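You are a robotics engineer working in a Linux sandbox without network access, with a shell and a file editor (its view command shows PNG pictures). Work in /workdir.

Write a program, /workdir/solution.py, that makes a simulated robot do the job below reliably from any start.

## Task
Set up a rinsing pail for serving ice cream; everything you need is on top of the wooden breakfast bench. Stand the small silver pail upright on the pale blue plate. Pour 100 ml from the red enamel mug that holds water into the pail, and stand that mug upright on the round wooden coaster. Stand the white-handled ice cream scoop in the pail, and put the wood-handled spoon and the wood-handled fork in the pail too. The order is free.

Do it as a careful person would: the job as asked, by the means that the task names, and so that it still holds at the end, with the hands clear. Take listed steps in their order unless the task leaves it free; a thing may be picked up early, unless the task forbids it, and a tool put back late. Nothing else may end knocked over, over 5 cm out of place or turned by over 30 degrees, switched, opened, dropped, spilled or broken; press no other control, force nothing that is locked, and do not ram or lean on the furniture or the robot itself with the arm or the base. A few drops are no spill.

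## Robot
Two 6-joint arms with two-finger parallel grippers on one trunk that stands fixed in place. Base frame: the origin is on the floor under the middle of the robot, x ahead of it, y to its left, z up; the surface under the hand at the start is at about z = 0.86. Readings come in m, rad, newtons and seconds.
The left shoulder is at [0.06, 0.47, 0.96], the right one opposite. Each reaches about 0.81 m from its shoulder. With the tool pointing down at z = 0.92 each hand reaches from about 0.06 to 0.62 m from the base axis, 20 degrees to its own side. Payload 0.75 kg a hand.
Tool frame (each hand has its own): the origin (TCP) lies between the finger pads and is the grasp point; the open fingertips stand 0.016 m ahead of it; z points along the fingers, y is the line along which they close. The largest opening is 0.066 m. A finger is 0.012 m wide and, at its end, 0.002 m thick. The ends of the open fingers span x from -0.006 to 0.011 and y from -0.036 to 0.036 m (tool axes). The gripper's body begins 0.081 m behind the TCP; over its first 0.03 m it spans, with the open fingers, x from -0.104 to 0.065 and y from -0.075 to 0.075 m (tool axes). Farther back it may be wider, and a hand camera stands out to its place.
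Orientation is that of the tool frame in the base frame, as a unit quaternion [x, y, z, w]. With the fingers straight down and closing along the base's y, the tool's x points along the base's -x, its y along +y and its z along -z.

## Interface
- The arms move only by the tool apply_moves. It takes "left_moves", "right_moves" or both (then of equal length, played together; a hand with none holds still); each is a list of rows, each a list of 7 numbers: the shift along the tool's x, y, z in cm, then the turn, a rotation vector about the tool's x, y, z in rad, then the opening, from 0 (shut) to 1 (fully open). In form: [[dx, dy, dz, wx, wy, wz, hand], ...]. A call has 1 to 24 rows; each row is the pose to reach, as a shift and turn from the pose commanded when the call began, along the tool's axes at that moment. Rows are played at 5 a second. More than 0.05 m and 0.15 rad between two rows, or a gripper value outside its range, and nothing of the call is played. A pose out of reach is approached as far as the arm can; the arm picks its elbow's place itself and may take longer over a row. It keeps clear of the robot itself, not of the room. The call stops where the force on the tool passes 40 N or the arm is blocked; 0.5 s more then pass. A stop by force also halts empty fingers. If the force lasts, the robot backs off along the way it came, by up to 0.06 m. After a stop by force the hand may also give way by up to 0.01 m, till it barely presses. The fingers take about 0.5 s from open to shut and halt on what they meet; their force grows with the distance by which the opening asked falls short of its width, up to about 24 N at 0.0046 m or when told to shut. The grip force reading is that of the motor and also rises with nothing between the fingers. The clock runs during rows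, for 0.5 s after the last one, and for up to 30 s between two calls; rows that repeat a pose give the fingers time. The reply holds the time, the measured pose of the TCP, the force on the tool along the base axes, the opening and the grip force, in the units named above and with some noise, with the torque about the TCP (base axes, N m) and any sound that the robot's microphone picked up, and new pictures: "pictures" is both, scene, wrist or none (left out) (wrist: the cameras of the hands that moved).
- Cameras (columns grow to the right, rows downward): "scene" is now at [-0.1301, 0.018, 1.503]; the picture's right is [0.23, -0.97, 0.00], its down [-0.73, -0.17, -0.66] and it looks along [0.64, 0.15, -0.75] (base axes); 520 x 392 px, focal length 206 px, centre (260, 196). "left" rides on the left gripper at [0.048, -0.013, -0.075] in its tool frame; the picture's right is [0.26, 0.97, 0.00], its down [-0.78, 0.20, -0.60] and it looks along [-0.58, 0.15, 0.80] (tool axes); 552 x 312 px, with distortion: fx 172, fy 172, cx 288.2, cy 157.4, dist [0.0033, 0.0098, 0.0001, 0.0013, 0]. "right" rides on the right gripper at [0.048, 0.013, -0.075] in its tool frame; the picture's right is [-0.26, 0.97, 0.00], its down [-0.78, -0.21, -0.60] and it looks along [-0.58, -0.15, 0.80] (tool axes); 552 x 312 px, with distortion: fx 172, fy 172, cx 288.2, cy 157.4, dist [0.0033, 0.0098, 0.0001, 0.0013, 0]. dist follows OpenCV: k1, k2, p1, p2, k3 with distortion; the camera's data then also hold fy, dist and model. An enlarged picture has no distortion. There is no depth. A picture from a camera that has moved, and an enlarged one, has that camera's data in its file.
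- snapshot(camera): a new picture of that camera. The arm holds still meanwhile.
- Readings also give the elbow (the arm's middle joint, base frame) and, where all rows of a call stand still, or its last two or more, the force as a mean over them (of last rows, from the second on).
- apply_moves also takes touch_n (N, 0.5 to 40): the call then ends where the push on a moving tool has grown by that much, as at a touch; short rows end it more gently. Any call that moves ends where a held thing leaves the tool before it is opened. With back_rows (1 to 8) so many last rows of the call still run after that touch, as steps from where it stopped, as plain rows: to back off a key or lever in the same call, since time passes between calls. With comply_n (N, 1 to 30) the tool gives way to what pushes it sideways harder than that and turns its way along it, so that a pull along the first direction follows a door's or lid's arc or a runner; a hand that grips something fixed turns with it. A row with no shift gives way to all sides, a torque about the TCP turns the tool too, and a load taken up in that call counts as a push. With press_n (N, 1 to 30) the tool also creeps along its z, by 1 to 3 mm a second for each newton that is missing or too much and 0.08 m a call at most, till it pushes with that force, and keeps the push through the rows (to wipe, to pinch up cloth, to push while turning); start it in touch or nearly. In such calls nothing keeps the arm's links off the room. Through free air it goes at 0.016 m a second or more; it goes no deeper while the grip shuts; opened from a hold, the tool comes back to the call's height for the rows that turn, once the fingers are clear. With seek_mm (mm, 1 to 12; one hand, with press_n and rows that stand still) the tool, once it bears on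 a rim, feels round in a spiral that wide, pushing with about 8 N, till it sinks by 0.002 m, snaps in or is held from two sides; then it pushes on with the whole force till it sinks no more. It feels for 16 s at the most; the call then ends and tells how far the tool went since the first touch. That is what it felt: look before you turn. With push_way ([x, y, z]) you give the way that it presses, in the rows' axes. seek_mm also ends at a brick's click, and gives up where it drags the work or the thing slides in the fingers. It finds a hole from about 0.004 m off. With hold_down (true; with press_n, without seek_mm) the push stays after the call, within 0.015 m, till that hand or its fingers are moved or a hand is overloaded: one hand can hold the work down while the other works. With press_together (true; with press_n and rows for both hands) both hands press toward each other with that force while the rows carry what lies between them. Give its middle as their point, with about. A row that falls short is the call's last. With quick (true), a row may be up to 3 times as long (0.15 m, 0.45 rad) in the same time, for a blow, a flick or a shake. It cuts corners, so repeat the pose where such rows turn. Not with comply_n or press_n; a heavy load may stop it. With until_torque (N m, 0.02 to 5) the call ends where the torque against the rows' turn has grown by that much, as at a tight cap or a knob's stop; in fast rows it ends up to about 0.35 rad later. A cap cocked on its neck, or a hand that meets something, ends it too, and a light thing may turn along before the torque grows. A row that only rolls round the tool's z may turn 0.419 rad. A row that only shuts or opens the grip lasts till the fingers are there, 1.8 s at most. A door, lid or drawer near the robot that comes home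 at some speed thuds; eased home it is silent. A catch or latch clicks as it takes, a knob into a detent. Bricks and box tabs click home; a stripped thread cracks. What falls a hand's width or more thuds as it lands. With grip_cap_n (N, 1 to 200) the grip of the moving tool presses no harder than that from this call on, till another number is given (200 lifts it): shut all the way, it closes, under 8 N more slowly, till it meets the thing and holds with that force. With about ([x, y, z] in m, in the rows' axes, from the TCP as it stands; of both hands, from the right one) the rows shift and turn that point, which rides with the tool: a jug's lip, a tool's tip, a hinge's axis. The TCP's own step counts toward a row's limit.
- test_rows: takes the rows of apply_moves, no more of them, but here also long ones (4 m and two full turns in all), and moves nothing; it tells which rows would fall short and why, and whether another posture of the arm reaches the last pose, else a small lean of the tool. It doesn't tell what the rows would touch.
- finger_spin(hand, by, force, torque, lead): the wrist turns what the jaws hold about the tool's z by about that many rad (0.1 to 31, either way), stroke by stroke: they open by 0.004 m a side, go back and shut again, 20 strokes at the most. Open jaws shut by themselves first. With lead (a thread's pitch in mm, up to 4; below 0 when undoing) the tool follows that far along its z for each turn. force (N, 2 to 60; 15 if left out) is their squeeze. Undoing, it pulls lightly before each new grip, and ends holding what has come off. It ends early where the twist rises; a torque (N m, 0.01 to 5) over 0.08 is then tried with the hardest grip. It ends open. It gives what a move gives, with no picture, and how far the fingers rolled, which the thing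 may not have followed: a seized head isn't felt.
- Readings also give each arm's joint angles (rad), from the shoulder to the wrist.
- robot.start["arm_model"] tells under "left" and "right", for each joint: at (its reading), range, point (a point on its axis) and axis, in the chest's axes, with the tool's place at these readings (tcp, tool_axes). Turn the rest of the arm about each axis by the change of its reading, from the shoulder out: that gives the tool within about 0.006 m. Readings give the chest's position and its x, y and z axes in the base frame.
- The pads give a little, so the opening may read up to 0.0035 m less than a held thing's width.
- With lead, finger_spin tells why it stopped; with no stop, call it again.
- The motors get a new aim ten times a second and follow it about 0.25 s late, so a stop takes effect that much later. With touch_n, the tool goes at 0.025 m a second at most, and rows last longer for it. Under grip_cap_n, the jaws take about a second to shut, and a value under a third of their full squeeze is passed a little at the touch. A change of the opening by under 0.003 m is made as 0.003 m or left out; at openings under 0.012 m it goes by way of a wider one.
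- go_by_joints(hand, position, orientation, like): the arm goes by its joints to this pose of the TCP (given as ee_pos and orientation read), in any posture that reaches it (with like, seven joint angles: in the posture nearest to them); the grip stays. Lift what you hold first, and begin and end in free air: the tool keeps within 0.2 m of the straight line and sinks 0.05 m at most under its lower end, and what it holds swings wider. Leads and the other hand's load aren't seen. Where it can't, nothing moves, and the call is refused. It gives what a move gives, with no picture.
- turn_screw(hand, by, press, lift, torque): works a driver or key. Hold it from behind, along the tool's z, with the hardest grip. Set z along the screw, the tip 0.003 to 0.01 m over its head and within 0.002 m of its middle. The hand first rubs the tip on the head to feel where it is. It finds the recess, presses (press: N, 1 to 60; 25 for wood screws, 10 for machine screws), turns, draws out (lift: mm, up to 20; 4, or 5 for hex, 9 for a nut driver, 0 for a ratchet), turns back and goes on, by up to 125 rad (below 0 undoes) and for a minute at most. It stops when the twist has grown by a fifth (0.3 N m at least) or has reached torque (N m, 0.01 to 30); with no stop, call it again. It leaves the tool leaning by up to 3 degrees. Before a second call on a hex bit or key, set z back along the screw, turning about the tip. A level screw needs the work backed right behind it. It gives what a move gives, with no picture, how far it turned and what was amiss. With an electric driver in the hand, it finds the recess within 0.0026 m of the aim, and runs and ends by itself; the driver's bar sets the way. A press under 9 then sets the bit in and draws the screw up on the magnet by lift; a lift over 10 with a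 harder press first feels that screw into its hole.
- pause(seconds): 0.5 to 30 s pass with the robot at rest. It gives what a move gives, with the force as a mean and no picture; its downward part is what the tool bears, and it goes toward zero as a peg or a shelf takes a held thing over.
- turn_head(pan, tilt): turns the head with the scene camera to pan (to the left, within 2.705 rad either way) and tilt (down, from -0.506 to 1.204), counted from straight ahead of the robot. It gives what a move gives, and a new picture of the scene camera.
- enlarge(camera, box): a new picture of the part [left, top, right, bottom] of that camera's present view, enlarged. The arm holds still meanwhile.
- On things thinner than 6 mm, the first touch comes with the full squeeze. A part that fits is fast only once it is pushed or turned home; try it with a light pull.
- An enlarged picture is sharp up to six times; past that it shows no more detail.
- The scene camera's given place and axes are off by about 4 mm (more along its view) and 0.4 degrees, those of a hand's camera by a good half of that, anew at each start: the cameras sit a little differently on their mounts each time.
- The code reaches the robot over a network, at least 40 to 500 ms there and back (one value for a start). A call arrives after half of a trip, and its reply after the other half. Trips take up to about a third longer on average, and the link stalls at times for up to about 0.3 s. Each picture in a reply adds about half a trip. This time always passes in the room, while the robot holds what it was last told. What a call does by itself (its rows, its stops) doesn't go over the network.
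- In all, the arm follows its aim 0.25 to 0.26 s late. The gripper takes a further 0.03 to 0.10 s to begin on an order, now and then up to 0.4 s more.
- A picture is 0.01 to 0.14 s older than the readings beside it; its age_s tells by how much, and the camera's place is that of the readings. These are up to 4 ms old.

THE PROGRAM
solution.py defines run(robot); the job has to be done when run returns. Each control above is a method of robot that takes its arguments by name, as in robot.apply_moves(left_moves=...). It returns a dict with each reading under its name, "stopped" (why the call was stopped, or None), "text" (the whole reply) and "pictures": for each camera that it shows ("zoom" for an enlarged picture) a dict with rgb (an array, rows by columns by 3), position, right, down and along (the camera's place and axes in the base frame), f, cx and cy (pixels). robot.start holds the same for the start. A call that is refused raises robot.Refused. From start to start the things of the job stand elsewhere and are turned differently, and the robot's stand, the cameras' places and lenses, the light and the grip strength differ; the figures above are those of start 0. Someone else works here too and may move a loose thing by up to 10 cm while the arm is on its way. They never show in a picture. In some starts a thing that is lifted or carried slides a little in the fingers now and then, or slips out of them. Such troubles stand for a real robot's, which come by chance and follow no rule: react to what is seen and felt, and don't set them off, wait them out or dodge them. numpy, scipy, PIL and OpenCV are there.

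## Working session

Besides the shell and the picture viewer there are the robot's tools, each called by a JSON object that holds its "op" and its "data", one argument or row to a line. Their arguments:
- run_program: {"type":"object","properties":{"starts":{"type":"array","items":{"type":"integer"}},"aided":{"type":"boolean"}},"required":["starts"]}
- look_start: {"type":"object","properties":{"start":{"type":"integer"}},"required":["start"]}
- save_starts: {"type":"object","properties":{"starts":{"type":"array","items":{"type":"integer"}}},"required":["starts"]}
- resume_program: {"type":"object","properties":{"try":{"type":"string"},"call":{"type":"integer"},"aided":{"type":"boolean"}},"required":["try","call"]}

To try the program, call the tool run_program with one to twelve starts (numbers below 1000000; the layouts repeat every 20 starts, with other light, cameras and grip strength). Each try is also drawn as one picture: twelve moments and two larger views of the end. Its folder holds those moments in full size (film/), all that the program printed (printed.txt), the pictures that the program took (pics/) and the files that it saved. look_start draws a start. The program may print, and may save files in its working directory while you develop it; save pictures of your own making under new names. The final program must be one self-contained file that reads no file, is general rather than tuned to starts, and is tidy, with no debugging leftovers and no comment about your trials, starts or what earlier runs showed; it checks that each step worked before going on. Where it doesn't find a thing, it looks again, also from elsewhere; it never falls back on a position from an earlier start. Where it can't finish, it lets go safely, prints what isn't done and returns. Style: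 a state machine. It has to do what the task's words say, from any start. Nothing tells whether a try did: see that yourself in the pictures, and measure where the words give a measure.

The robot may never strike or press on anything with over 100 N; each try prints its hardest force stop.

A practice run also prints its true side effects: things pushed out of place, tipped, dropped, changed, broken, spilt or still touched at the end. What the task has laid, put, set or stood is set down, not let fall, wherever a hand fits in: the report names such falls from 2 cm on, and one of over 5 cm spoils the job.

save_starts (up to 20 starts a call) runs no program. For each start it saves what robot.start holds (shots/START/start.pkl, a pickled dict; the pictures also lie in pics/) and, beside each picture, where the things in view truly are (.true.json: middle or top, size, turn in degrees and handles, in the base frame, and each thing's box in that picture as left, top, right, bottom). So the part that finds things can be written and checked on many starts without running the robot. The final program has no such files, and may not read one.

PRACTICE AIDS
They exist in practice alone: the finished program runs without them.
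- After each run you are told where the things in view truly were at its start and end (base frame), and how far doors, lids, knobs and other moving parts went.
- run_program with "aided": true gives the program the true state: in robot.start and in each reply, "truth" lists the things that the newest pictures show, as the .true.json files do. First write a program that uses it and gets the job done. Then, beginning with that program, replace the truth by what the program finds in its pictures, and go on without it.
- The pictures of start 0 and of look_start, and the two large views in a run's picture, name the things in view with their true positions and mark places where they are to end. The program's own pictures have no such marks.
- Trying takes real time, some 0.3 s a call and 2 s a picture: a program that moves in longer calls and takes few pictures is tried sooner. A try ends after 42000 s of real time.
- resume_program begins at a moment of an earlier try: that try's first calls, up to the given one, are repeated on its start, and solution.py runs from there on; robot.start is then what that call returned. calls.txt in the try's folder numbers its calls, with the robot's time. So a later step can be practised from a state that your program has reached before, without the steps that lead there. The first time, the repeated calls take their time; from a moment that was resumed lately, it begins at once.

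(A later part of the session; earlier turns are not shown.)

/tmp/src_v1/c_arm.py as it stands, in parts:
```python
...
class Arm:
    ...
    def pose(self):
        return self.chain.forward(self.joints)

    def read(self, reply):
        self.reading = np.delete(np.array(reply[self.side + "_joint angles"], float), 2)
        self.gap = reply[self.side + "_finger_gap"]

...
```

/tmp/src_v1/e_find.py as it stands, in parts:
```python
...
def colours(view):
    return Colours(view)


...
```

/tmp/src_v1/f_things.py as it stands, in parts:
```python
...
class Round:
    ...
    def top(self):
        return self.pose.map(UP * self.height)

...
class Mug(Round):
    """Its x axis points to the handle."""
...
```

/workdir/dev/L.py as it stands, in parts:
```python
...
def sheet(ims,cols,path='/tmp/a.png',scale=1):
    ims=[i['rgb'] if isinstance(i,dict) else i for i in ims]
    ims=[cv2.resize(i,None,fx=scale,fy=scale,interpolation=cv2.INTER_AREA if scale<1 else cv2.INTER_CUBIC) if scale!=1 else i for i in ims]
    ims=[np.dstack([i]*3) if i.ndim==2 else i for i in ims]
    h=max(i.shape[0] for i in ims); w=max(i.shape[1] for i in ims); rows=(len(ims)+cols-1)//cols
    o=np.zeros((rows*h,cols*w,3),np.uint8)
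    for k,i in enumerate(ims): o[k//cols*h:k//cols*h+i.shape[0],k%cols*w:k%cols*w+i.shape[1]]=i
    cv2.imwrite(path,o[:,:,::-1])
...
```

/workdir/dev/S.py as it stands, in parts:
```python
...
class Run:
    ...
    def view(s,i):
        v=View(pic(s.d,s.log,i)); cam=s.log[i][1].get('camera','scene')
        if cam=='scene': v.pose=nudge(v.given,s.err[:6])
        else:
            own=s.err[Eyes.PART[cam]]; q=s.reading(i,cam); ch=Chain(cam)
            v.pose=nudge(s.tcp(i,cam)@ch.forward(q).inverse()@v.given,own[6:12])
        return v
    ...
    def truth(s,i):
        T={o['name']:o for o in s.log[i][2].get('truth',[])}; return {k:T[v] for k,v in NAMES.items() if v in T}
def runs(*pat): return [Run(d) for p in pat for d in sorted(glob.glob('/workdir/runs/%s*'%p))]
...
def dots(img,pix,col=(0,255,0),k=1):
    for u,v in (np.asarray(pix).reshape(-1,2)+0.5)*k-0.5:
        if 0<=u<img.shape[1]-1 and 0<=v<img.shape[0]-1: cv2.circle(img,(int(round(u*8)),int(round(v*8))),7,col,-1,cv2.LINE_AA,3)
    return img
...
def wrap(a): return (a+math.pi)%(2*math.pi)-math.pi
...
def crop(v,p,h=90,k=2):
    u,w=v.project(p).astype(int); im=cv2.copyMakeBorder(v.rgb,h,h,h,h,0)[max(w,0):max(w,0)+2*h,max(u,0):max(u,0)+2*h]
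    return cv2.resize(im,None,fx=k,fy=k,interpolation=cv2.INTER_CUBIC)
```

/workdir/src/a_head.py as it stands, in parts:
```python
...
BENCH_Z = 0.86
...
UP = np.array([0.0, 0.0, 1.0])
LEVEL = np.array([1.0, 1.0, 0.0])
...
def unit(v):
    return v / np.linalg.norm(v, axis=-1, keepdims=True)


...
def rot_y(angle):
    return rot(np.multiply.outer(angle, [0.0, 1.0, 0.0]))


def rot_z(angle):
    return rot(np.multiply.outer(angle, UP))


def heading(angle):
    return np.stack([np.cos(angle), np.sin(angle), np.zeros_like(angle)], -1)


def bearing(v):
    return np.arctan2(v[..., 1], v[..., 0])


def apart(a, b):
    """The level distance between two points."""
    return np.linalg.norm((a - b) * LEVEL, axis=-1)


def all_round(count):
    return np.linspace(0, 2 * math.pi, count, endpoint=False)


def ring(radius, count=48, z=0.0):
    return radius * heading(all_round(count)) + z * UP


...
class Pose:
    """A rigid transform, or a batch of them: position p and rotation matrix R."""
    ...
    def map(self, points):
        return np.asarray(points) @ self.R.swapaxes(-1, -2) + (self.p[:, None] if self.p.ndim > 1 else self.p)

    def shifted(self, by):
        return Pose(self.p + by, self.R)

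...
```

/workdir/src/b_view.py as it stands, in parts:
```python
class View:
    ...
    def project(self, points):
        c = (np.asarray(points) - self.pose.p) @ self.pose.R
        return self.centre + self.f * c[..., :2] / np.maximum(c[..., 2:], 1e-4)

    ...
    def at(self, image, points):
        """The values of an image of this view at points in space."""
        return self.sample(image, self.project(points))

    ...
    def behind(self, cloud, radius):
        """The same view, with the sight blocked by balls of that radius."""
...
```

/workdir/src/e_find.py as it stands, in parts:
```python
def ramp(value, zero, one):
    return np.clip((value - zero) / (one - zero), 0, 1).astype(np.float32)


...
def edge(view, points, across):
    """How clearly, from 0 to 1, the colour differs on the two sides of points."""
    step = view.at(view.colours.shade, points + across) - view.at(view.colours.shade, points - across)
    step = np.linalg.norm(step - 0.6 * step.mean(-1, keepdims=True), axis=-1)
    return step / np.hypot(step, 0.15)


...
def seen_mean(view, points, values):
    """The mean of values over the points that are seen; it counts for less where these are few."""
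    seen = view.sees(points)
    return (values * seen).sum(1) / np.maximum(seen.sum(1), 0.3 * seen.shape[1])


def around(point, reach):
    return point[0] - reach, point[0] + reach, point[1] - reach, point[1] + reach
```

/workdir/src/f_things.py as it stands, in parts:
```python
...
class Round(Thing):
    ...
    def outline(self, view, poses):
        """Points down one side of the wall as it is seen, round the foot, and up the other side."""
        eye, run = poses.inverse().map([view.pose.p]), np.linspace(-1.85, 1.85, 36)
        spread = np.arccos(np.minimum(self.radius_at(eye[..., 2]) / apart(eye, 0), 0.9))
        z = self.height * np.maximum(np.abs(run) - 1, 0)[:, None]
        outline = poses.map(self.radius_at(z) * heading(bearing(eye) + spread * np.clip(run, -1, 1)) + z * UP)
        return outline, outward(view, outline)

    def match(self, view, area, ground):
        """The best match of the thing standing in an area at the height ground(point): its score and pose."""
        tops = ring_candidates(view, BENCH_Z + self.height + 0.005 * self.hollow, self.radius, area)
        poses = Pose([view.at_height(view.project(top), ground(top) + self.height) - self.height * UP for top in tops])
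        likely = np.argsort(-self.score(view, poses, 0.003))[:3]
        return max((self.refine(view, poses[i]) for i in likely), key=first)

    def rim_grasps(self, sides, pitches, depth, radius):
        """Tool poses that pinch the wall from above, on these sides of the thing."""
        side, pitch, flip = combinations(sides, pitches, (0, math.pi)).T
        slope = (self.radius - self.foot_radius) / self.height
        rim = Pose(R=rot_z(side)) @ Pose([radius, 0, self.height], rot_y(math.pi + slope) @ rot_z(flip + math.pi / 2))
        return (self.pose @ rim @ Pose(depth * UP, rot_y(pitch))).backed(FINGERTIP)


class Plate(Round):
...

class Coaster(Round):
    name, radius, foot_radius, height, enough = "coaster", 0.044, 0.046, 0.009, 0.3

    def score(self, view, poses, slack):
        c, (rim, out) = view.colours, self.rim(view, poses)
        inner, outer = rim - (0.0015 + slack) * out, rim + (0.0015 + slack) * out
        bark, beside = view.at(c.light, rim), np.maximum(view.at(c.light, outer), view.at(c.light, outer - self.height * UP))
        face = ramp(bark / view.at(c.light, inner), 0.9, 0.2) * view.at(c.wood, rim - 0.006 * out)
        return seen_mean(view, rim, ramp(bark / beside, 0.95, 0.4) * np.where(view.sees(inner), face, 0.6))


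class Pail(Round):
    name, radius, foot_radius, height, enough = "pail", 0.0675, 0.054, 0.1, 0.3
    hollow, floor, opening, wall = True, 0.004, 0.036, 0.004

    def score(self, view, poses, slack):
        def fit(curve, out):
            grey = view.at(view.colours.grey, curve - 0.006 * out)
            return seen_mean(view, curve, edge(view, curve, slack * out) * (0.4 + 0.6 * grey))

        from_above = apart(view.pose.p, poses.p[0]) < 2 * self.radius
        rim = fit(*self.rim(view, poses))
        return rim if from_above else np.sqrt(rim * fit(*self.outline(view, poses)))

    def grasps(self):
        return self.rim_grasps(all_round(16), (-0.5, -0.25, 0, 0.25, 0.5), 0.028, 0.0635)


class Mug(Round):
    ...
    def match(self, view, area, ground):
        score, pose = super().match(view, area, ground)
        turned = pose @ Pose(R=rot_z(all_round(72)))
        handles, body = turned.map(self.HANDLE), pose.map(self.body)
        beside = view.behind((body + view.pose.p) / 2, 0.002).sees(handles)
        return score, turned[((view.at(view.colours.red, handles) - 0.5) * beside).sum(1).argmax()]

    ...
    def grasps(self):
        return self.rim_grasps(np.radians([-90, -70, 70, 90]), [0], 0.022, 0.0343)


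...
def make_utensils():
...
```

View /tmp/a.png

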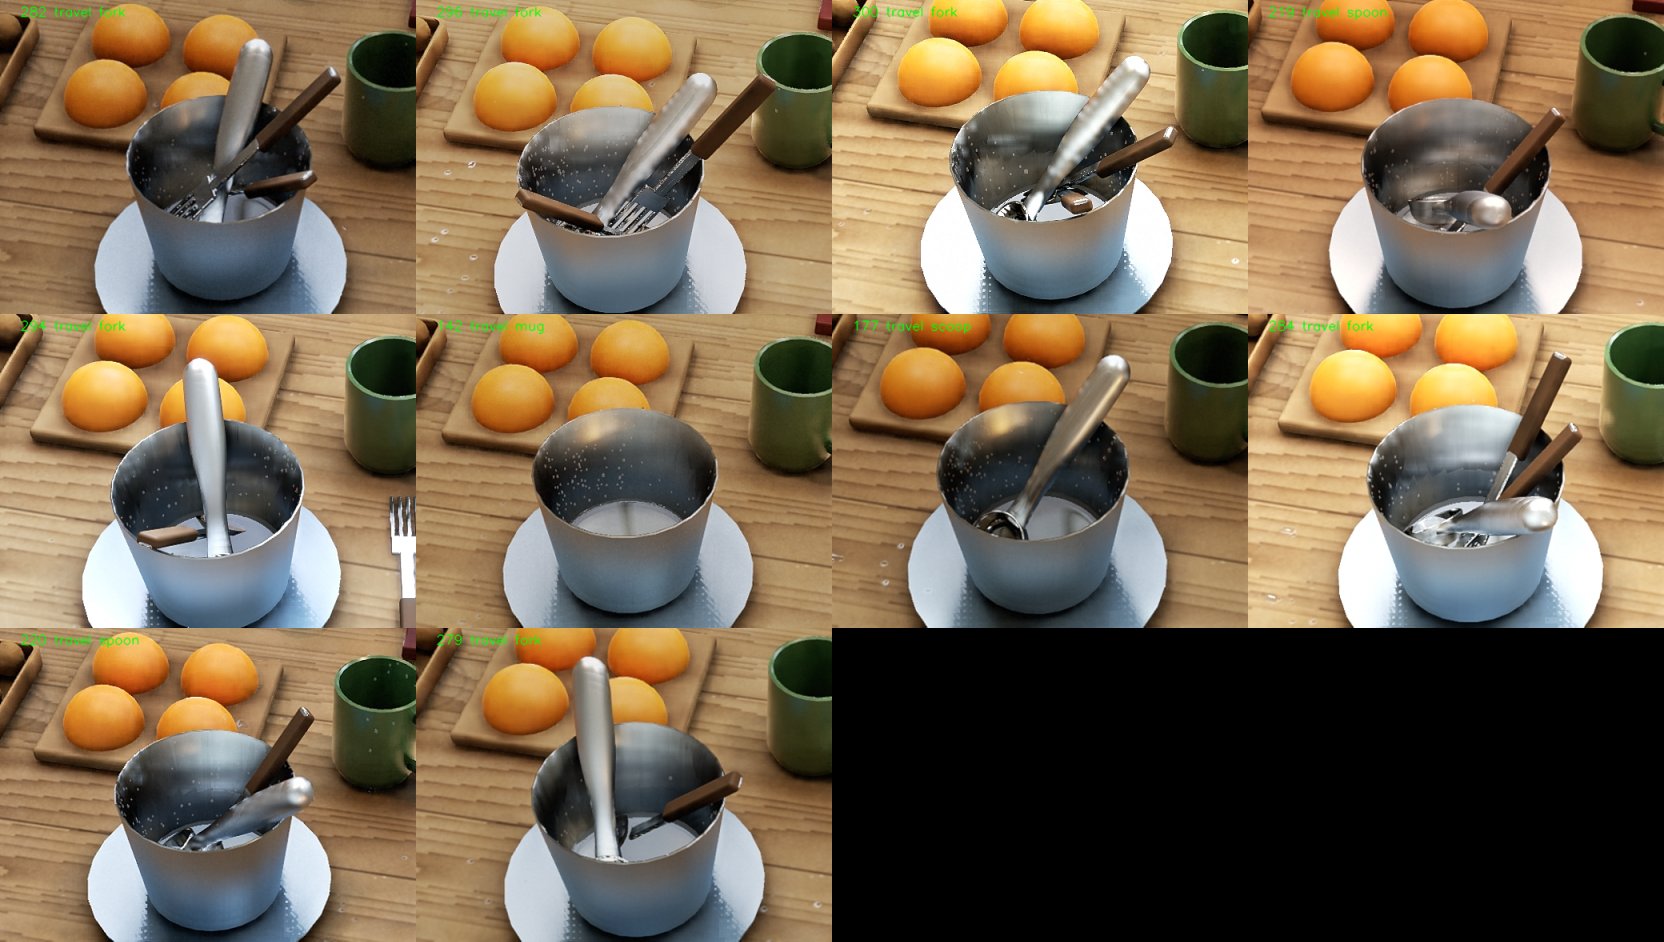

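```bash
cd /workdir && cat >> dev/S.py <<'E'
def _truth_at(s,i):
    T=dict(s.T)
    for j in range(i+1): T.update(s.truth(j))
    return T
Run.truth_at=_truth_at
def true_pose(thing,t):
    c=np.array(t['centre'],float)
    if isinstance(thing,Utensil):
        if t.get('handles'):
            d=unit(c-np.array(t['handles'][0]))
        else: d=heading(np.radians(t['yaw']+90))
        return Pose(c,rot_z(bearing(d))@rot_y(-np.arcsin(d[2])))@Pose([-thing.length/2,0,0])
    R=rot_z(np.radians(t['yaw']))
    if thing.name=='mug': c=c-0.0195*R[:,0]
    return Pose([c[0],c[1],t['foot_top_z'][0]],R)
def all_things(): return [Plate(),Coaster(),Pail(),Mug()]+make_utensils()
E
cat > dev/ev1.py <<'E'
# surveys: true and false scores of each thing, masked by the other things
exec(open('/workdir/dev/S.py').read())
AREA=(0.12,0.64,-0.6,0.8)
out=collections.defaultdict(list)
for r in runs(*sys.argv[1:]):
    shift=np.zeros(3)
    for k,I in enumerate(r.surveys()):
        if k==0: continue
        v=r.sv(k); T=r.truth_at(I[-1]); things=all_things()
        for t in things: t.pose=true_pose(t,T[t.name]).shifted(shift)
        def ground(p): return max([BENCH_Z]+[m.top[2] for m in things[:2] if apart(p,m.top)<m.radius])
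        line=[]
        for t in things:
            if T[t.name]['tilt']>8: continue
            t0=time.time()
            others=[o for o in things if o is not t and o.hollow]
            w=v.behind(np.concatenate([o.points for o in others]),0.005)
            g=ground if t.hollow else (lambda p:BENCH_Z)
            s,p=t.match(w,AREA,g); dt=time.time()-t0
            mid=t.middle; tp=t.pose; t.pose=p; e=(t.middle-mid)*1000; t.pose=tp
            if k==1 and t.name=='plate':
                shift=e*LEVEL/1000; e*=0
                for o in things: o.pose=o.pose.shifted(shift)
            f,fp=t.match(w.behind((t.points+v.pose.p)/2,0.006),AREA,g)
            out[t.name].append((s,f,np.hypot(*e[:2])))
            line.append('%s %.2f/%.2f %d,%d'%(t.name[:5],s,f,round(e[0]),round(e[1]))+(' %d°'%np.degrees(wrap(bearing(p.R[:,0])-bearing(tp.R[:,0]))) if t.name=='mug' else ''))
        print(r.name[4:],k,' | '.join(line),flush=True)
for n,a in out.items():
    a=np.array(a); print(n,'true min %.2f med %.2f false max %.2f err max %.1f'%(a[:,0].min(),np.median(a[:,0]),a[:,1].max(),a[:,2].max()))
E
(time python3 dev/ev1.py 017 018_start[34]) > /tmp/e1.txt 2>&1 & (python3 dev/ev1.py 018_start[5-9]) > /tmp/e2.txt 2>&1; wait; cat /tmp/e1.txt /tmp/e2.txt
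```

```text
start0 1 plate 0.98/0.17 0,0 | coast 0.42/0.15 -4,-3 | pail 0.52/0.33 3,1 | mug 0.92/0.32 1,3 0° | scoop 0.64/0.47 1,0 | fork 0.81/0.46 2,0 | spoon 0.74/0.50 3,0
start0 2 plate 0.98/0.17 -1,0 | coast 0.42/0.16 -4,-3 | pail 0.82/0.39 -1,0 | mug 0.91/0.32 1,3 0° | scoop 0.63/0.45 2,0 | fork 0.81/0.50 2,0 | spoon 0.80/0.50 3,0
start0 3 plate 0.98/0.08 0,0 | coast 0.39/0.16 -4,-4 | pail 0.84/0.39 0,0 | mug 0.80/0.30 2,-1 -5° | scoop 0.64/0.45 1,0 | fork 0.81/0.50 2,0 | spoon 0.79/0.50 3,0
start0 4 plate 0.98/0.16 -1,0 | coast 0.37/0.16 -4,-4 | pail 0.83/0.39 0,0 | mug 0.81/0.35 3,-1 -3° | fork 0.81/0.49 2,0 | spoon 0.79/0.50 2,0
start0 5 plate 0.98/0.16 -1,0 | coast 0.37/0.16 -4,-4 | pail 0.81/0.39 -1,0 | mug 0.80/0.32 3,-1 -3° | fork 0.82/0.40 2,0
start0 6 plate 0.98/0.12 -1,0 | coast 0.38/0.16 -4,-4 | pail 0.81/0.38 -1,0 | mug 0.81/0.26 2,-1 -3° | fork 0.82/0.40 2,0
start0 7 plate 0.98/0.15 0,0 | coast 0.37/0.16 -4,-4 | pail 0.78/0.39 0,-1 | mug 0.80/0.28 2,-1 -5°
start1 1 plate 0.98/0.13 0,0 | coast 0.42/0.14 0,-4 | pail 0.49/0.29 -3,0 | mug 0.88/0.36 3,2 0° | scoop 0.61/0.41 5,4 | fork 0.91/0.48 -1,0 | spoon 0.76/0.50 -1,1
start1 2 plate 0.98/0.09 0,0 | coast 0.42/0.14 0,-4 | pail 0.51/0.34 -3,0 | mug 0.88/0.24 3,2 0° | scoop 0.60/0.40 5,4 | fork 0.89/0.48 -1,0 | spoon 0.76/0.50 -1,0
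start1 3 plate 0.98/0.04 0,0 | coast 0.41/0.13 0,-4 | pail 0.80/0.34 0,0 | mug 0.86/0.21 3,2 0° | scoop 0.58/0.41 5,4 | fork 0.85/0.46 -1,1 | spoon 0.75/0.51 -1,0
start1 4 plate 0.97/0.05 -1,0 | coast 0.37/0.13 5,1 | pail 0.80/0.34 0,-1 | mug 0.82/0.20 4,-3 154° | scoop 0.57/0.40 5,4 | fork 0.85/0.45 -1,1 | spoon 0.75/0.51 -1,0
start1 5 plate 0.97/0.12 -1,0 | coast 0.37/0.13 6,1 | pail 0.83/0.34 -1,0 | mug 0.83/0.22 3,-3 163° | fork 0.85/0.44 -1,1 | spoon 0.75/0.50 -1,0
start1 6 plate 0.97/0.12 -1,0 | coast 0.37/0.13 5,1 | pail 0.79/0.34 -1,0 | mug 0.83/0.21 3,-3 163° | fork 0.85/0.31 -1,1
start1 7 plate 0.97/0.06 0,0 | coast 0.37/0.13 6,1 | pail 0.74/0.35 -1,0 | mug 0.82/0.21 3,-3 163°
start2 1 plate 0.97/0.05 0,0 | coast 0.29/0.14 -1,-4 | pail 0.47/0.30 -1,0 | mug 0.87/0.28 2,2 -1° | scoop 0.62/0.44 3,5 | fork 0.86/0.45 0,0 | spoon 0.73/0.47 0,-1
start2 2 plate 0.96/0.05 0,0 | coast 0.30/0.13 -1,-4 | pail 0.81/0.36 0,1 | mug 0.85/0.18 2,2 -2° | scoop 0.61/0.44 3,5 | fork 0.76/0.43 1,0 | spoon 0.71/0.47 0,-1
start2 3 plate 0.95/0.04 0,0 | coast 0.42/0.13 0,-4 | pail 0.85/0.37 0,1 | mug 0.88/0.21 2,2 0° | scoop 0.59/0.44 4,4 | fork 0.74/0.42 1,0 | spoon 0.70/0.46 0,-1
start2 4 plate 0.96/0.05 0,0 | coast 0.41/0.13 0,-4 | pail 0.82/0.35 0,0 | mug 0.88/0.21 2,2 4° | fork 0.74/0.41 1,0 | spoon 0.71/0.43 0,-1
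start2 5 plate 0.95/0.11 0,0 | coast 0.41/0.13 0,-4 | pail 0.82/0.35 1,0 | mug 0.88/0.20 2,2 4° | fork 0.74/0.42 1,0 | spoon 0.70/0.43 0,0
start2 6 plate 0.96/0.07 0,0 | coast 0.41/0.13 0,-4 | pail 0.80/0.35 1,0 | mug 0.88/0.20 2,2 3° | fork 0.74/0.32 1,0
start2 7 plate 0.96/0.05 0,0 | coast 0.41/0.13 0,-4 | pail 0.78/0.35 0,0 | mug 0.88/0.22 2,2 4°
start3 1 plate 0.97/0.17 0,0 | coast 0.39/0.15 -6,-3 | pail 0.48/0.29 4,0 | mug 0.89/0.31 0,2 0° | scoop 0.65/0.47 0,1 | fork 0.88/0.52 2,-1 | spoon 0.79/0.52 3,-2
start3 2 plate 0.97/0.12 -1,0 | coast 0.40/0.15 -6,-3 | pail 0.80/0.38 0,-1 | mug 0.89/0.21 0,2 0° | scoop 0.65/0.47 -1,2 | fork 0.83/0.51 2,-1 | spoon 0.79/0.43 3,-2
start3 3 plate 0.97/0.11 -1,0 | coast 0.51/0.15 -6,-4 | pail 0.80/0.38 0,-1 | mug 0.77/0.21 -2,2 0° | scoop 0.64/0.42 -1,2 | fork 0.83/0.51 3,-1 | spoon 0.79/0.41 3,-2
start3 4 plate 0.97/0.12 -1,0 | coast 0.15/0.15 135,-101 | pail 0.81/0.38 -1,0 | mug 0.77/0.21 -2,2 0° | fork 0.84/0.51 2,-1 | spoon 0.79/0.48 3,-2
start3 5 plate 0.97/0.11 -1,0 | coast 0.15/0.15 135,-102 | pail 0.78/0.38 -1,-1 | mug 0.76/0.21 -2,2 0° | fork 0.83/0.43 3,-1
start4 1 plate 0.95/0.23 0,0 | coast 0.38/0.13 -2,-4 | pail 0.56/0.49 2,1 | mug 0.86/0.00 2,-1 -3° | scoop 0.57/0.32 2,2 | fork 0.81/0.47 -2,-1 | spoon 0.83/0.53 1,-1
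start4 2 plate 0.96/0.24 0,0 | coast 0.37/0.13 -2,-4 | pail 0.85/0.49 -1,-1 | mug 0.87/0.00 2,-1 -4° | scoop 0.56/0.41 2,3 | fork 0.81/0.43 -2,-1 | spoon 0.75/0.53 1,-1
start4 3 plate 0.96/0.11 0,0 | coast 0.46/0.13 -2,-4 | pail 0.86/0.49 -1,-1 | mug 0.83/0.06 3,-1 -1° | scoop 0.56/0.41 2,6 | fork 0.81/0.43 -2,-1 | spoon 0.75/0.53 1,-1
start4 4 plate 0.96/0.11 0,0 | coast 0.45/0.13 -2,-5 | pail 0.85/0.49 -1,-1 | mug 0.82/0.00 3,-1 -1° | scoop 0.56/0.41 3,5 | fork 0.81/0.43 -2,-1 | spoon 0.75/0.53 1,-1
start4 5 plate 0.96/0.12 0,0 | coast 0.43/0.13 -2,-5 | pail 0.83/0.48 -1,-1 | mug 0.83/0.00 3,-1 -1° | fork 0.81/0.43 -2,-1 | spoon 0.76/0.53 1,-1
start4 6 plate 0.96/0.12 0,0 | coast 0.43/0.13 -2,-4 | pail 0.82/0.49 -1,-1 | mug 0.83/0.00 3,-1 -1° | fork 0.81/0.30 -2,-1
start4 7 plate 0.96/0.24 0,0 | coast 0.43/0.13 -2,-4 | pail 0.82/0.48 -1,0 | mug 0.83/0.00 3,-1 -1° | fork 0.79/0.35 -1,-2
plate true min 0.95 med 0.97 false max 0.24 err max 0.7
coaster true min 0.15 med 0.40 false max 0.16 err max 168.7
pail true min 0.47 med 0.81 false max 0.49 err max 3.7
mug true min 0.76 med 0.83 false max 0.36 err max 4.4
scoop true min 0.56 med 0.61 false max 0.47 err max 6.5
fork true min 0.74 med 0.81 false max 0.52 err max 2.9
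spoon true min 0.70 med 0.75 false max 0.53 err max 3.5

real	2m10.892s
user	2m9.494s
sys	0m1.444s
start5 1 plate 0.97/0.07 0,0 | coast 0.41/0.16 -2,-4 | pail 0.46/0.30 3,1 | mug 0.91/0.35 1,1 -1° | scoop 0.57/0.24 2,3 | fork 0.85/0.48 -1,0 | spoon 0.82/0.54 2,-2
start5 2 plate 0.98/0.06 0,0 | coast 0.41/0.16 -2,-4 | pail 0.77/0.35 -1,-1 | mug 0.91/0.23 1,1 -1° | scoop 0.57/0.41 2,3 | fork 0.84/0.42 -1,0 | spoon 0.83/0.54 2,-1
start5 3 plate 0.98/0.06 0,0 | coast 0.51/0.16 -3,-5 | pail 0.77/0.35 -1,-1 | mug 0.76/0.24 0,-1 -148° | scoop 0.57/0.41 2,3 | fork 0.84/0.41 -1,0 | spoon 0.83/0.53 2,-1
start6 1 plate 0.97/0.27 0,0 | coast 0.42/0.16 0,-4 | pail 0.45/0.29 -2,0 | mug 0.90/0.36 3,2 0° | scoop 0.57/0.32 4,5 | fork 0.87/0.53 -1,1 | spoon 0.78/0.53 -2,-1
start6 2 plate 0.98/0.27 -1,0 | coast 0.42/0.14 0,-4 | pail 0.72/0.37 0,-1 | mug 0.90/0.37 3,2 -1° | scoop 0.56/0.42 4,5 | fork 0.81/0.53 -1,0 | spoon 0.78/0.50 -1,0
start6 3 plate 0.98/0.14 0,0 | coast 0.45/0.16 1,-5 | pail 0.72/0.42 0,0 | mug 0.73/0.37 3,0 153° | scoop 0.57/0.41 4,5 | fork 0.81/0.53 -1,-1 | spoon 0.77/0.49 -2,-1
start6 4 plate 0.98/0.07 0,0 | coast 0.44/0.16 0,-4 | pail 0.75/0.42 1,0 | mug 0.74/0.38 3,0 153° | fork 0.81/0.54 -1,0 | spoon 0.78/0.50 -1,0
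start7 1 plate 0.96/0.28 0,0 | coast 0.36/0.15 -4,-4 | pail 0.51/0.32 0,2 | mug 0.86/0.18 0,-1 -4° | scoop 0.68/0.37 1,1 | fork 0.87/0.46 2,-1 | spoon 0.77/0.53 3,-1
start7 2 plate 0.96/0.32 -1,0 | coast 0.36/0.15 -4,-4 | pail 0.79/0.35 0,0 | mug 0.86/0.13 0,-1 -4° | scoop 0.68/0.32 1,4 | fork 0.83/0.45 2,0 | spoon 0.77/0.46 3,-1
start7 3 plate 0.96/0.11 0,0 | coast 0.34/0.15 -5,-4 | pail 0.82/0.34 0,0 | mug 0.85/0.12 1,-1 -4° | scoop 0.67/0.39 1,4 | fork 0.83/0.46 2,0 | spoon 0.77/0.46 3,-1
start7 4 plate 0.96/0.11 0,0 | coast 0.33/0.15 -5,-4 | pail 0.82/0.34 -1,0 | mug 0.85/0.10 1,-1 -6° | fork 0.84/0.47 2,0 | spoon 0.77/0.50 3,-1
start7 5 plate 0.96/0.10 0,0 | coast 0.35/0.12 -5,-4 | pail 0.78/0.34 -1,-1 | mug 0.85/0.11 1,-1 -4° | fork 0.84/0.32 2,0
start7 6 plate 0.96/0.12 0,0 | coast 0.34/0.15 -4,-4 | pail 0.79/0.34 -1,-1 | mug 0.84/0.12 1,-1 -4° | fork 0.79/0.34 3,0
start7 7 plate 0.97/0.07 -1,0 | coast 0.34/0.15 -4,-4 | pail 0.78/0.35 -1,0 | mug 0.85/0.12 1,-1 -6°
start8 1 plate 0.98/0.23 0,0 | coast 0.40/0.18 -3,-2 | pail 0.58/0.40 0,1 | mug 0.90/0.00 2,2 1° | scoop 0.67/0.28 2,3 | fork 0.79/0.52 2,0 | spoon 0.81/0.51 2,-1
start8 2 plate 0.98/0.15 -1,0 | coast 0.40/0.18 -3,-2 | pail 0.86/0.37 0,0 | mug 0.90/0.00 2,2 1° | scoop 0.68/0.42 2,4 | fork 0.80/0.52 2,-1 | spoon 0.80/0.51 1,-1
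start8 3 plate 0.96/0.07 -1,0 | coast 0.50/0.18 -3,-4 | pail 0.89/0.38 0,0 | mug 0.79/0.00 1,4 3° | scoop 0.67/0.42 2,3 | fork 0.81/0.52 2,-1 | spoon 0.81/0.52 1,0
start8 4 plate 0.96/0.10 -1,0 | coast 0.49/0.19 -3,-4 | pail 0.88/0.38 0,0 | mug 0.80/0.00 1,4 1° | fork 0.80/0.52 3,-1 | spoon 0.81/0.51 1,-1
start8 5 plate 0.96/0.23 -1,0 | coast 0.49/0.18 -3,-4 | pail 0.84/0.38 0,-1 | mug 0.80/0.00 1,4 1° | fork 0.77/0.45 2,-1
start9 1 plate 0.97/0.23 0,0 | coast 0.39/0.13 -4,-4 | pail 0.57/0.29 1,1 | mug 0.88/0.27 -1,0 1° | scoop 0.52/0.31 0,1 | fork 0.87/0.60 1,0 | spoon 0.81/0.55 1,1
start9 2 plate 0.98/0.23 -1,0 | coast 0.39/0.13 -4,-4 | pail 0.82/0.39 -1,0 | mug 0.89/0.25 -1,0 2° | scoop 0.52/0.43 0,1 | fork 0.85/0.46 1,0 | spoon 0.82/0.53 1,0
start9 3 plate 0.97/0.23 -1,0 | coast 0.39/0.15 -3,-4 | pail 0.84/0.42 -1,0 | mug 0.74/0.24 1,2 -2° | scoop 0.53/0.42 1,1 | fork 0.85/0.45 1,1 | spoon 0.81/0.48 1,0
start9 4 plate 0.97/0.23 -1,0 | coast 0.37/0.15 2,1 | pail 0.83/0.36 -1,0 | mug 0.74/0.24 1,2 1° | scoop 0.50/0.43 -1,-1 | fork 0.85/0.45 1,1 | spoon 0.81/0.53 1,0
start9 5 plate 0.97/0.23 -1,0 | coast 0.38/0.15 2,1 | pail 0.84/0.37 0,0 | mug 0.74/0.25 1,2 0° | fork 0.85/0.46 1,0 | spoon 0.81/0.53 1,0
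start9 6 plate 0.97/0.23 -1,0 | coast 0.38/0.15 2,1 | pail 0.82/0.36 0,0 | mug 0.74/0.22 1,2 -2° | fork 0.85/0.38 1,0
start9 7 plate 0.97/0.23 -1,0 | coast 0.37/0.15 2,1 | pail 0.82/0.41 0,0 | mug 0.74/0.21 1,2 0°
plate true min 0.96 med 0.97 false max 0.32 err max 1.0
coaster true min 0.33 med 0.39 false max 0.19 err max 6.2
pail true min 0.45 med 0.79 false max 0.42 err max 2.8
mug true min 0.73 med 0.85 false max 0.38 err max 4.1
scoop true min 0.50 med 0.57 false max 0.43 err max 6.4
fork true min 0.77 med 0.84 false max 0.60 err max 2.9
spoon true min 0.77 med 0.81 false max 0.55 err max 3.3
```

```bash
cd /workdir && cat > /tmp/t.py <<'E'
exec(open('/workdir/dev/S.py').read())
AREA=(0.12,0.64,-0.6,0.8)
ims=[]
for r,k in [(runs('017_start0')[0],1),(runs('018_start3')[0],4),(runs('018_start4')[0],1),(runs('017_start2')[0],1),(runs('018_start6')[0],1)]:
    v=r.sv(k); T=r.truth_at(r.surveys()[k][-1]); things=all_things()
    for t in things: t.pose=true_pose(t,T[t.name])
    plate,co,pail,mug=things[:4]
    w=v.behind(mug.points,0.005)
    s,p=co.match(w,around(co.middle,0.02),lambda p:BENCH_Z)
    def show(curves,c,h,k):
        im=crop(v,c,h,k); o=v.project(c).astype(int)-h
        for cu in curves: dots(im,v.project(cu)-o,k=k)
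        return im
    ims.append(show([p.map(ring(co.radius,30,co.height))],co.top,50,4))
    s,p=pail.match(v,AREA,lambda p:BENCH_Z+0.013*(k>1))
    ims.append(show([pail.rim(v,p[None])[0][0],pail.outline(v,p[None])[0][0]],pail.middle,100,2))
    f,p=pail.match(v.behind((pail.points+v.pose.p)/2,0.006),AREA,lambda p:BENCH_Z); print(s,f,p.p)
    ims.append(show([pail.rim(v,p[None])[0][0],pail.outline(v,p[None])[0][0]],p.map(UP*.05),100,2))
sheet([ims[3*j+i] for i in range(3) for j in range(5)],5,'/tmp/a.png',0.9)
E
python3 /tmp/t.py
```

```text
0.5183198505592067 0.3257114284376633 [0.4965 0.3936 0.86  ]
0.808574429129237 0.3801405425009208 [0.2932 0.0933 0.86  ]
0.560303706521852 0.48712072883501534 [ 0.5576 -0.6354  0.86  ]
0.46610777475699133 0.323226076249117 [0.4692 0.4379 0.86  ]
0.4530675119931983 0.312229239929886 [0.4474 0.3873 0.86  ]
```

View /tmp/a.png

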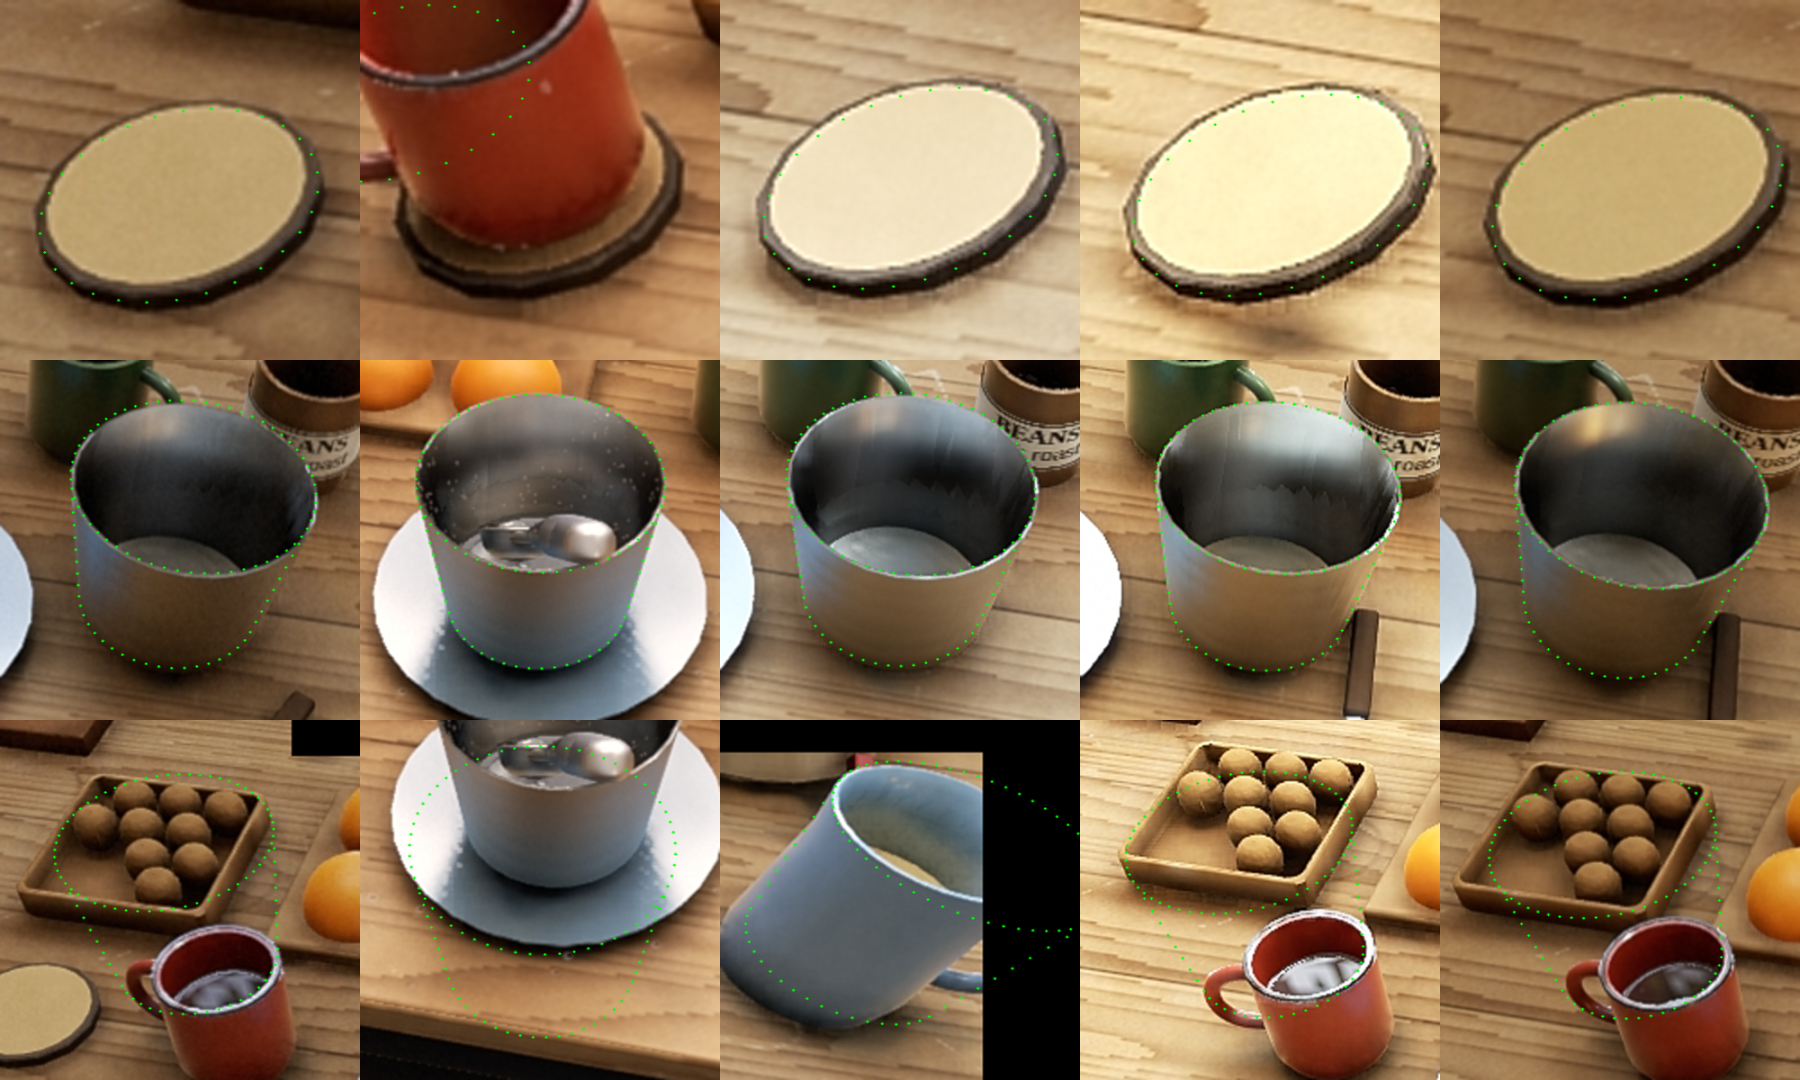

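```bash
cd /workdir && python3 - <<'E'
import re
p='src/f_things.py'; s=open(p).read()
a=s.index('class Coaster'); b=s.index('    def grasps(self):\n        return self.rim_grasps(all_round(16)')
s=s[:a]+'''class Coaster(Round):
    name, radius, foot_radius, height, enough = "coaster", 0.042, 0.046, 0.009, 0.4

    def score(self, view, poses, slack):
        """A pale wooden face within dark bark."""
        light, (rim, out) = view.colours.light, self.rim(view, poses)
        bark, beside = view.at(light, rim + slack * out), view.at(light, rim + 0.009 * out - 0.004 * UP)
        fit = ramp(bark / view.at(light, rim - slack * out), 0.9, 0.35) * ramp(bark / beside, 1.0, 0.7)
        return seen_mean(view, rim, fit * view.at(view.colours.wood, rim - 0.004 * out))


class Pail(Round):
    name, radius, foot_radius, height, enough = "pail", 0.0675, 0.054, 0.1, 0.3
    hollow, floor, opening, wall = True, 0.004, 0.036, 0.004

    def score(self, view, poses, slack):
        """The rim round a grey inside, and from the side also the outline."""
        rim, outline = (seen_mean(view, curve, edge(view, curve, slack * out))
                        for curve, out in (self.rim(view, poses), self.outline(view, poses)))
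        inside = poses.map(ring(0.8 * self.radius, 30, self.height))
        share = 0.3 * (apart(view.pose.p, poses.p[0]) > 3 * self.radius)
        return rim ** (1 - share) * outline ** share * ramp(seen_mean(view, inside, view.at(view.colours.grey, inside)), 0, 0.6)

'''+s[b:]
open(p,'w').write(s)
p='src/e_find.py'; s=open(p).read()
s=s.replace('0.3 * seen.shape[1]','0.5 * seen.shape[1]')
open(p,'w').write(s)
E
sed -i 's/for o in others\]),0.005)/for o in others]),0.004)/; s/if T\[t.name\]\[.tilt.\]>8: continue/if T[t.name]["tilt"]>8 or t.name not in os.environ.get("ONLY",t.name)+"plate": continue/' dev/ev1.py
export ONLY=coasterpail; (python3 dev/ev1.py 017 018_start[34]) > /tmp/e1.txt 2>&1 & (python3 dev/ev1.py 018_start[5-9]) > /tmp/e2.txt 2>&1; wait; cat /tmp/e1.txt /tmp/e2.txt | grep -E "start. [134] |true"
```

```text
start0 1 plate 0.98/0.17 0,0 | coast 0.56/0.12 -1,-1 | pail 0.77/0.39 0,2
start0 3 plate 0.98/0.08 -1,0 | coast 0.54/0.20 1,1 | pail 0.88/0.55 0,0
start0 4 plate 0.98/0.16 0,0 | coast 0.53/0.20 1,1 | pail 0.85/0.55 0,-1
start1 1 plate 0.98/0.14 0,0 | coast 0.51/0.17 2,-2 | pail 0.80/0.38 -3,0
start1 3 plate 0.98/0.04 0,0 | coast 0.50/0.17 2,-2 | pail 0.87/0.50 0,0
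start1 4 plate 0.97/0.05 -1,0 | coast 0.18/0.17 174,-571 | pail 0.87/0.51 1,-1
start2 1 plate 0.97/0.05 0,0 | coast 0.38/0.11 -2,-3 | pail 0.72/0.38 1,1
start2 3 plate 0.95/0.04 0,0 | coast 0.50/0.11 0,-4 | pail 0.88/0.53 1,1
start2 4 plate 0.95/0.05 0,0 | coast 0.48/0.12 0,-4 | pail 0.84/0.53 1,0
start3 1 plate 0.97/0.17 0,0 | coast 0.54/0.18 -3,0 | pail 0.77/0.37 4,0
start3 3 plate 0.97/0.11 0,0 | coast 0.20/0.20 151,-651 | pail 0.88/0.56 0,0
start3 4 plate 0.97/0.12 -1,0 | coast 0.20/0.20 151,-651 | pail 0.87/0.56 0,0
start4 1 plate 0.95/0.23 0,0 | coast 0.52/0.10 1,0 | pail 0.77/0.58 -1,-1
start4 3 plate 0.96/0.11 0,0 | coast 0.54/0.11 -2,-4 | pail 0.86/0.58 0,0
start4 4 plate 0.96/0.11 0,0 | coast 0.54/0.11 -2,-4 | pail 0.86/0.58 0,0
plate true min 0.95 med 0.97 false max 0.24 err max 0.7
coaster true min 0.18 med 0.50 false max 0.20 err max 668.4
pail true min 0.72 med 0.85 false max 0.58 err max 3.7
start5 1 plate 0.97/0.07 0,0 | coast 0.56/0.12 0,-2 | pail 0.76/0.38 -1,0
start5 3 plate 0.97/0.06 0,0 | coast 0.52/0.19 -2,-6 | pail 0.88/0.51 0,-1
start6 1 plate 0.97/0.27 0,0 | coast 0.61/0.12 3,0 | pail 0.74/0.38 -1,1
start6 3 plate 0.97/0.14 0,0 | coast 0.23/0.23 165,-665 | pail 0.86/0.53 1,0
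start6 4 plate 0.98/0.07 0,0 | coast 0.42/0.25 1,-5 | pail 0.83/0.54 1,0
start7 1 plate 0.96/0.28 0,0 | coast 0.46/0.09 -3,-2 | pail 0.77/0.38 0,1
start7 3 plate 0.96/0.11 0,0 | coast 0.18/0.18 217,-643 | pail 0.87/0.49 0,0
start7 4 plate 0.96/0.11 0,0 | coast 0.18/0.18 217,-643 | pail 0.85/0.49 0,0
start8 1 plate 0.98/0.19 0,0 | coast 0.65/0.16 -1,1 | pail 0.81/0.46 0,0
start8 3 plate 0.96/0.07 -1,0 | coast 0.59/0.13 -3,-3 | pail 0.92/0.56 0,0
start8 4 plate 0.96/0.10 -1,0 | coast 0.59/0.13 -2,-3 | pail 0.89/0.56 0,0
start9 1 plate 0.97/0.23 0,0 | coast 0.44/0.09 -2,-1 | pail 0.80/0.37 0,1
start9 3 plate 0.97/0.23 -1,0 | coast 0.41/0.20 -3,-4 | pail 0.89/0.54 -1,0
start9 4 plate 0.97/0.23 0,0 | coast 0.19/0.19 153,-544 | pail 0.89/0.55 -1,0
plate true min 0.96 med 0.97 false max 0.30 err max 1.3
coaster true min 0.17 med 0.44 false max 0.25 err max 684.8
pail true min 0.74 med 0.85 false max 0.56 err max 1.7
```

```bash
cd /workdir && cat > /tmp/t.py <<'E'
exec(open('/workdir/dev/S.py').read())
AREA=(0.12,0.64,-0.6,0.8)
ims=[]
for r,k in [(runs('017_start0')[0],1),(runs('017_start1')[0],2),(runs('018_start3')[0],1),(runs('018_start9')[0],2),(runs('018_start6')[0],2)]:
    v=r.sv(k); T=r.truth_at(r.surveys()[k][-1]); things=all_things()
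    for t in things: t.pose=true_pose(t,T[t.name])
    plate,co,pail,mug,sc=things[:5]
    w=v.behind(np.r_[mug.points,pail.points],0.004)
    def show(p,h=100,k=2):
        c=p.map([0.095,0,0]); im=crop(v,c,h,k); o=v.project(c).astype(int)-h
        sp=p.map(sc.spine); ac=unit(np.cross(p.R[:,0],sp-v.pose.p)); half=ac*np.hypot(sc.wide*(ac@p.R[:,1]),sc.thick*(ac@p.R[:,2]))[:,None]
        for cu in (sp+half,sp-half): dots(im,v.project(cu)-o,k=k)
        return im
    s,p=sc.match(w,AREA,None); ims.append(show(p,100,3)[150:450])
    f,p=sc.match(w.behind((sc.points+v.pose.p)/2,0.006),AREA,None); ims.append(show(p,100,3)[100:500]); print(s,f)
sheet([ims[i] for i in (0,2,4,6,8,1,3,5,7)],3,'/tmp/a.png',0.9)
E
python3 /tmp/t.py
```

```text
0.6416454197895507 0.4712622132437007
0.5960394951660584 0.34010270259517383
0.648017764807132 0.47241757702609943
0.5245258251204351 0.42500020385790094
0.5626234894060783 0.4155053986386541
```

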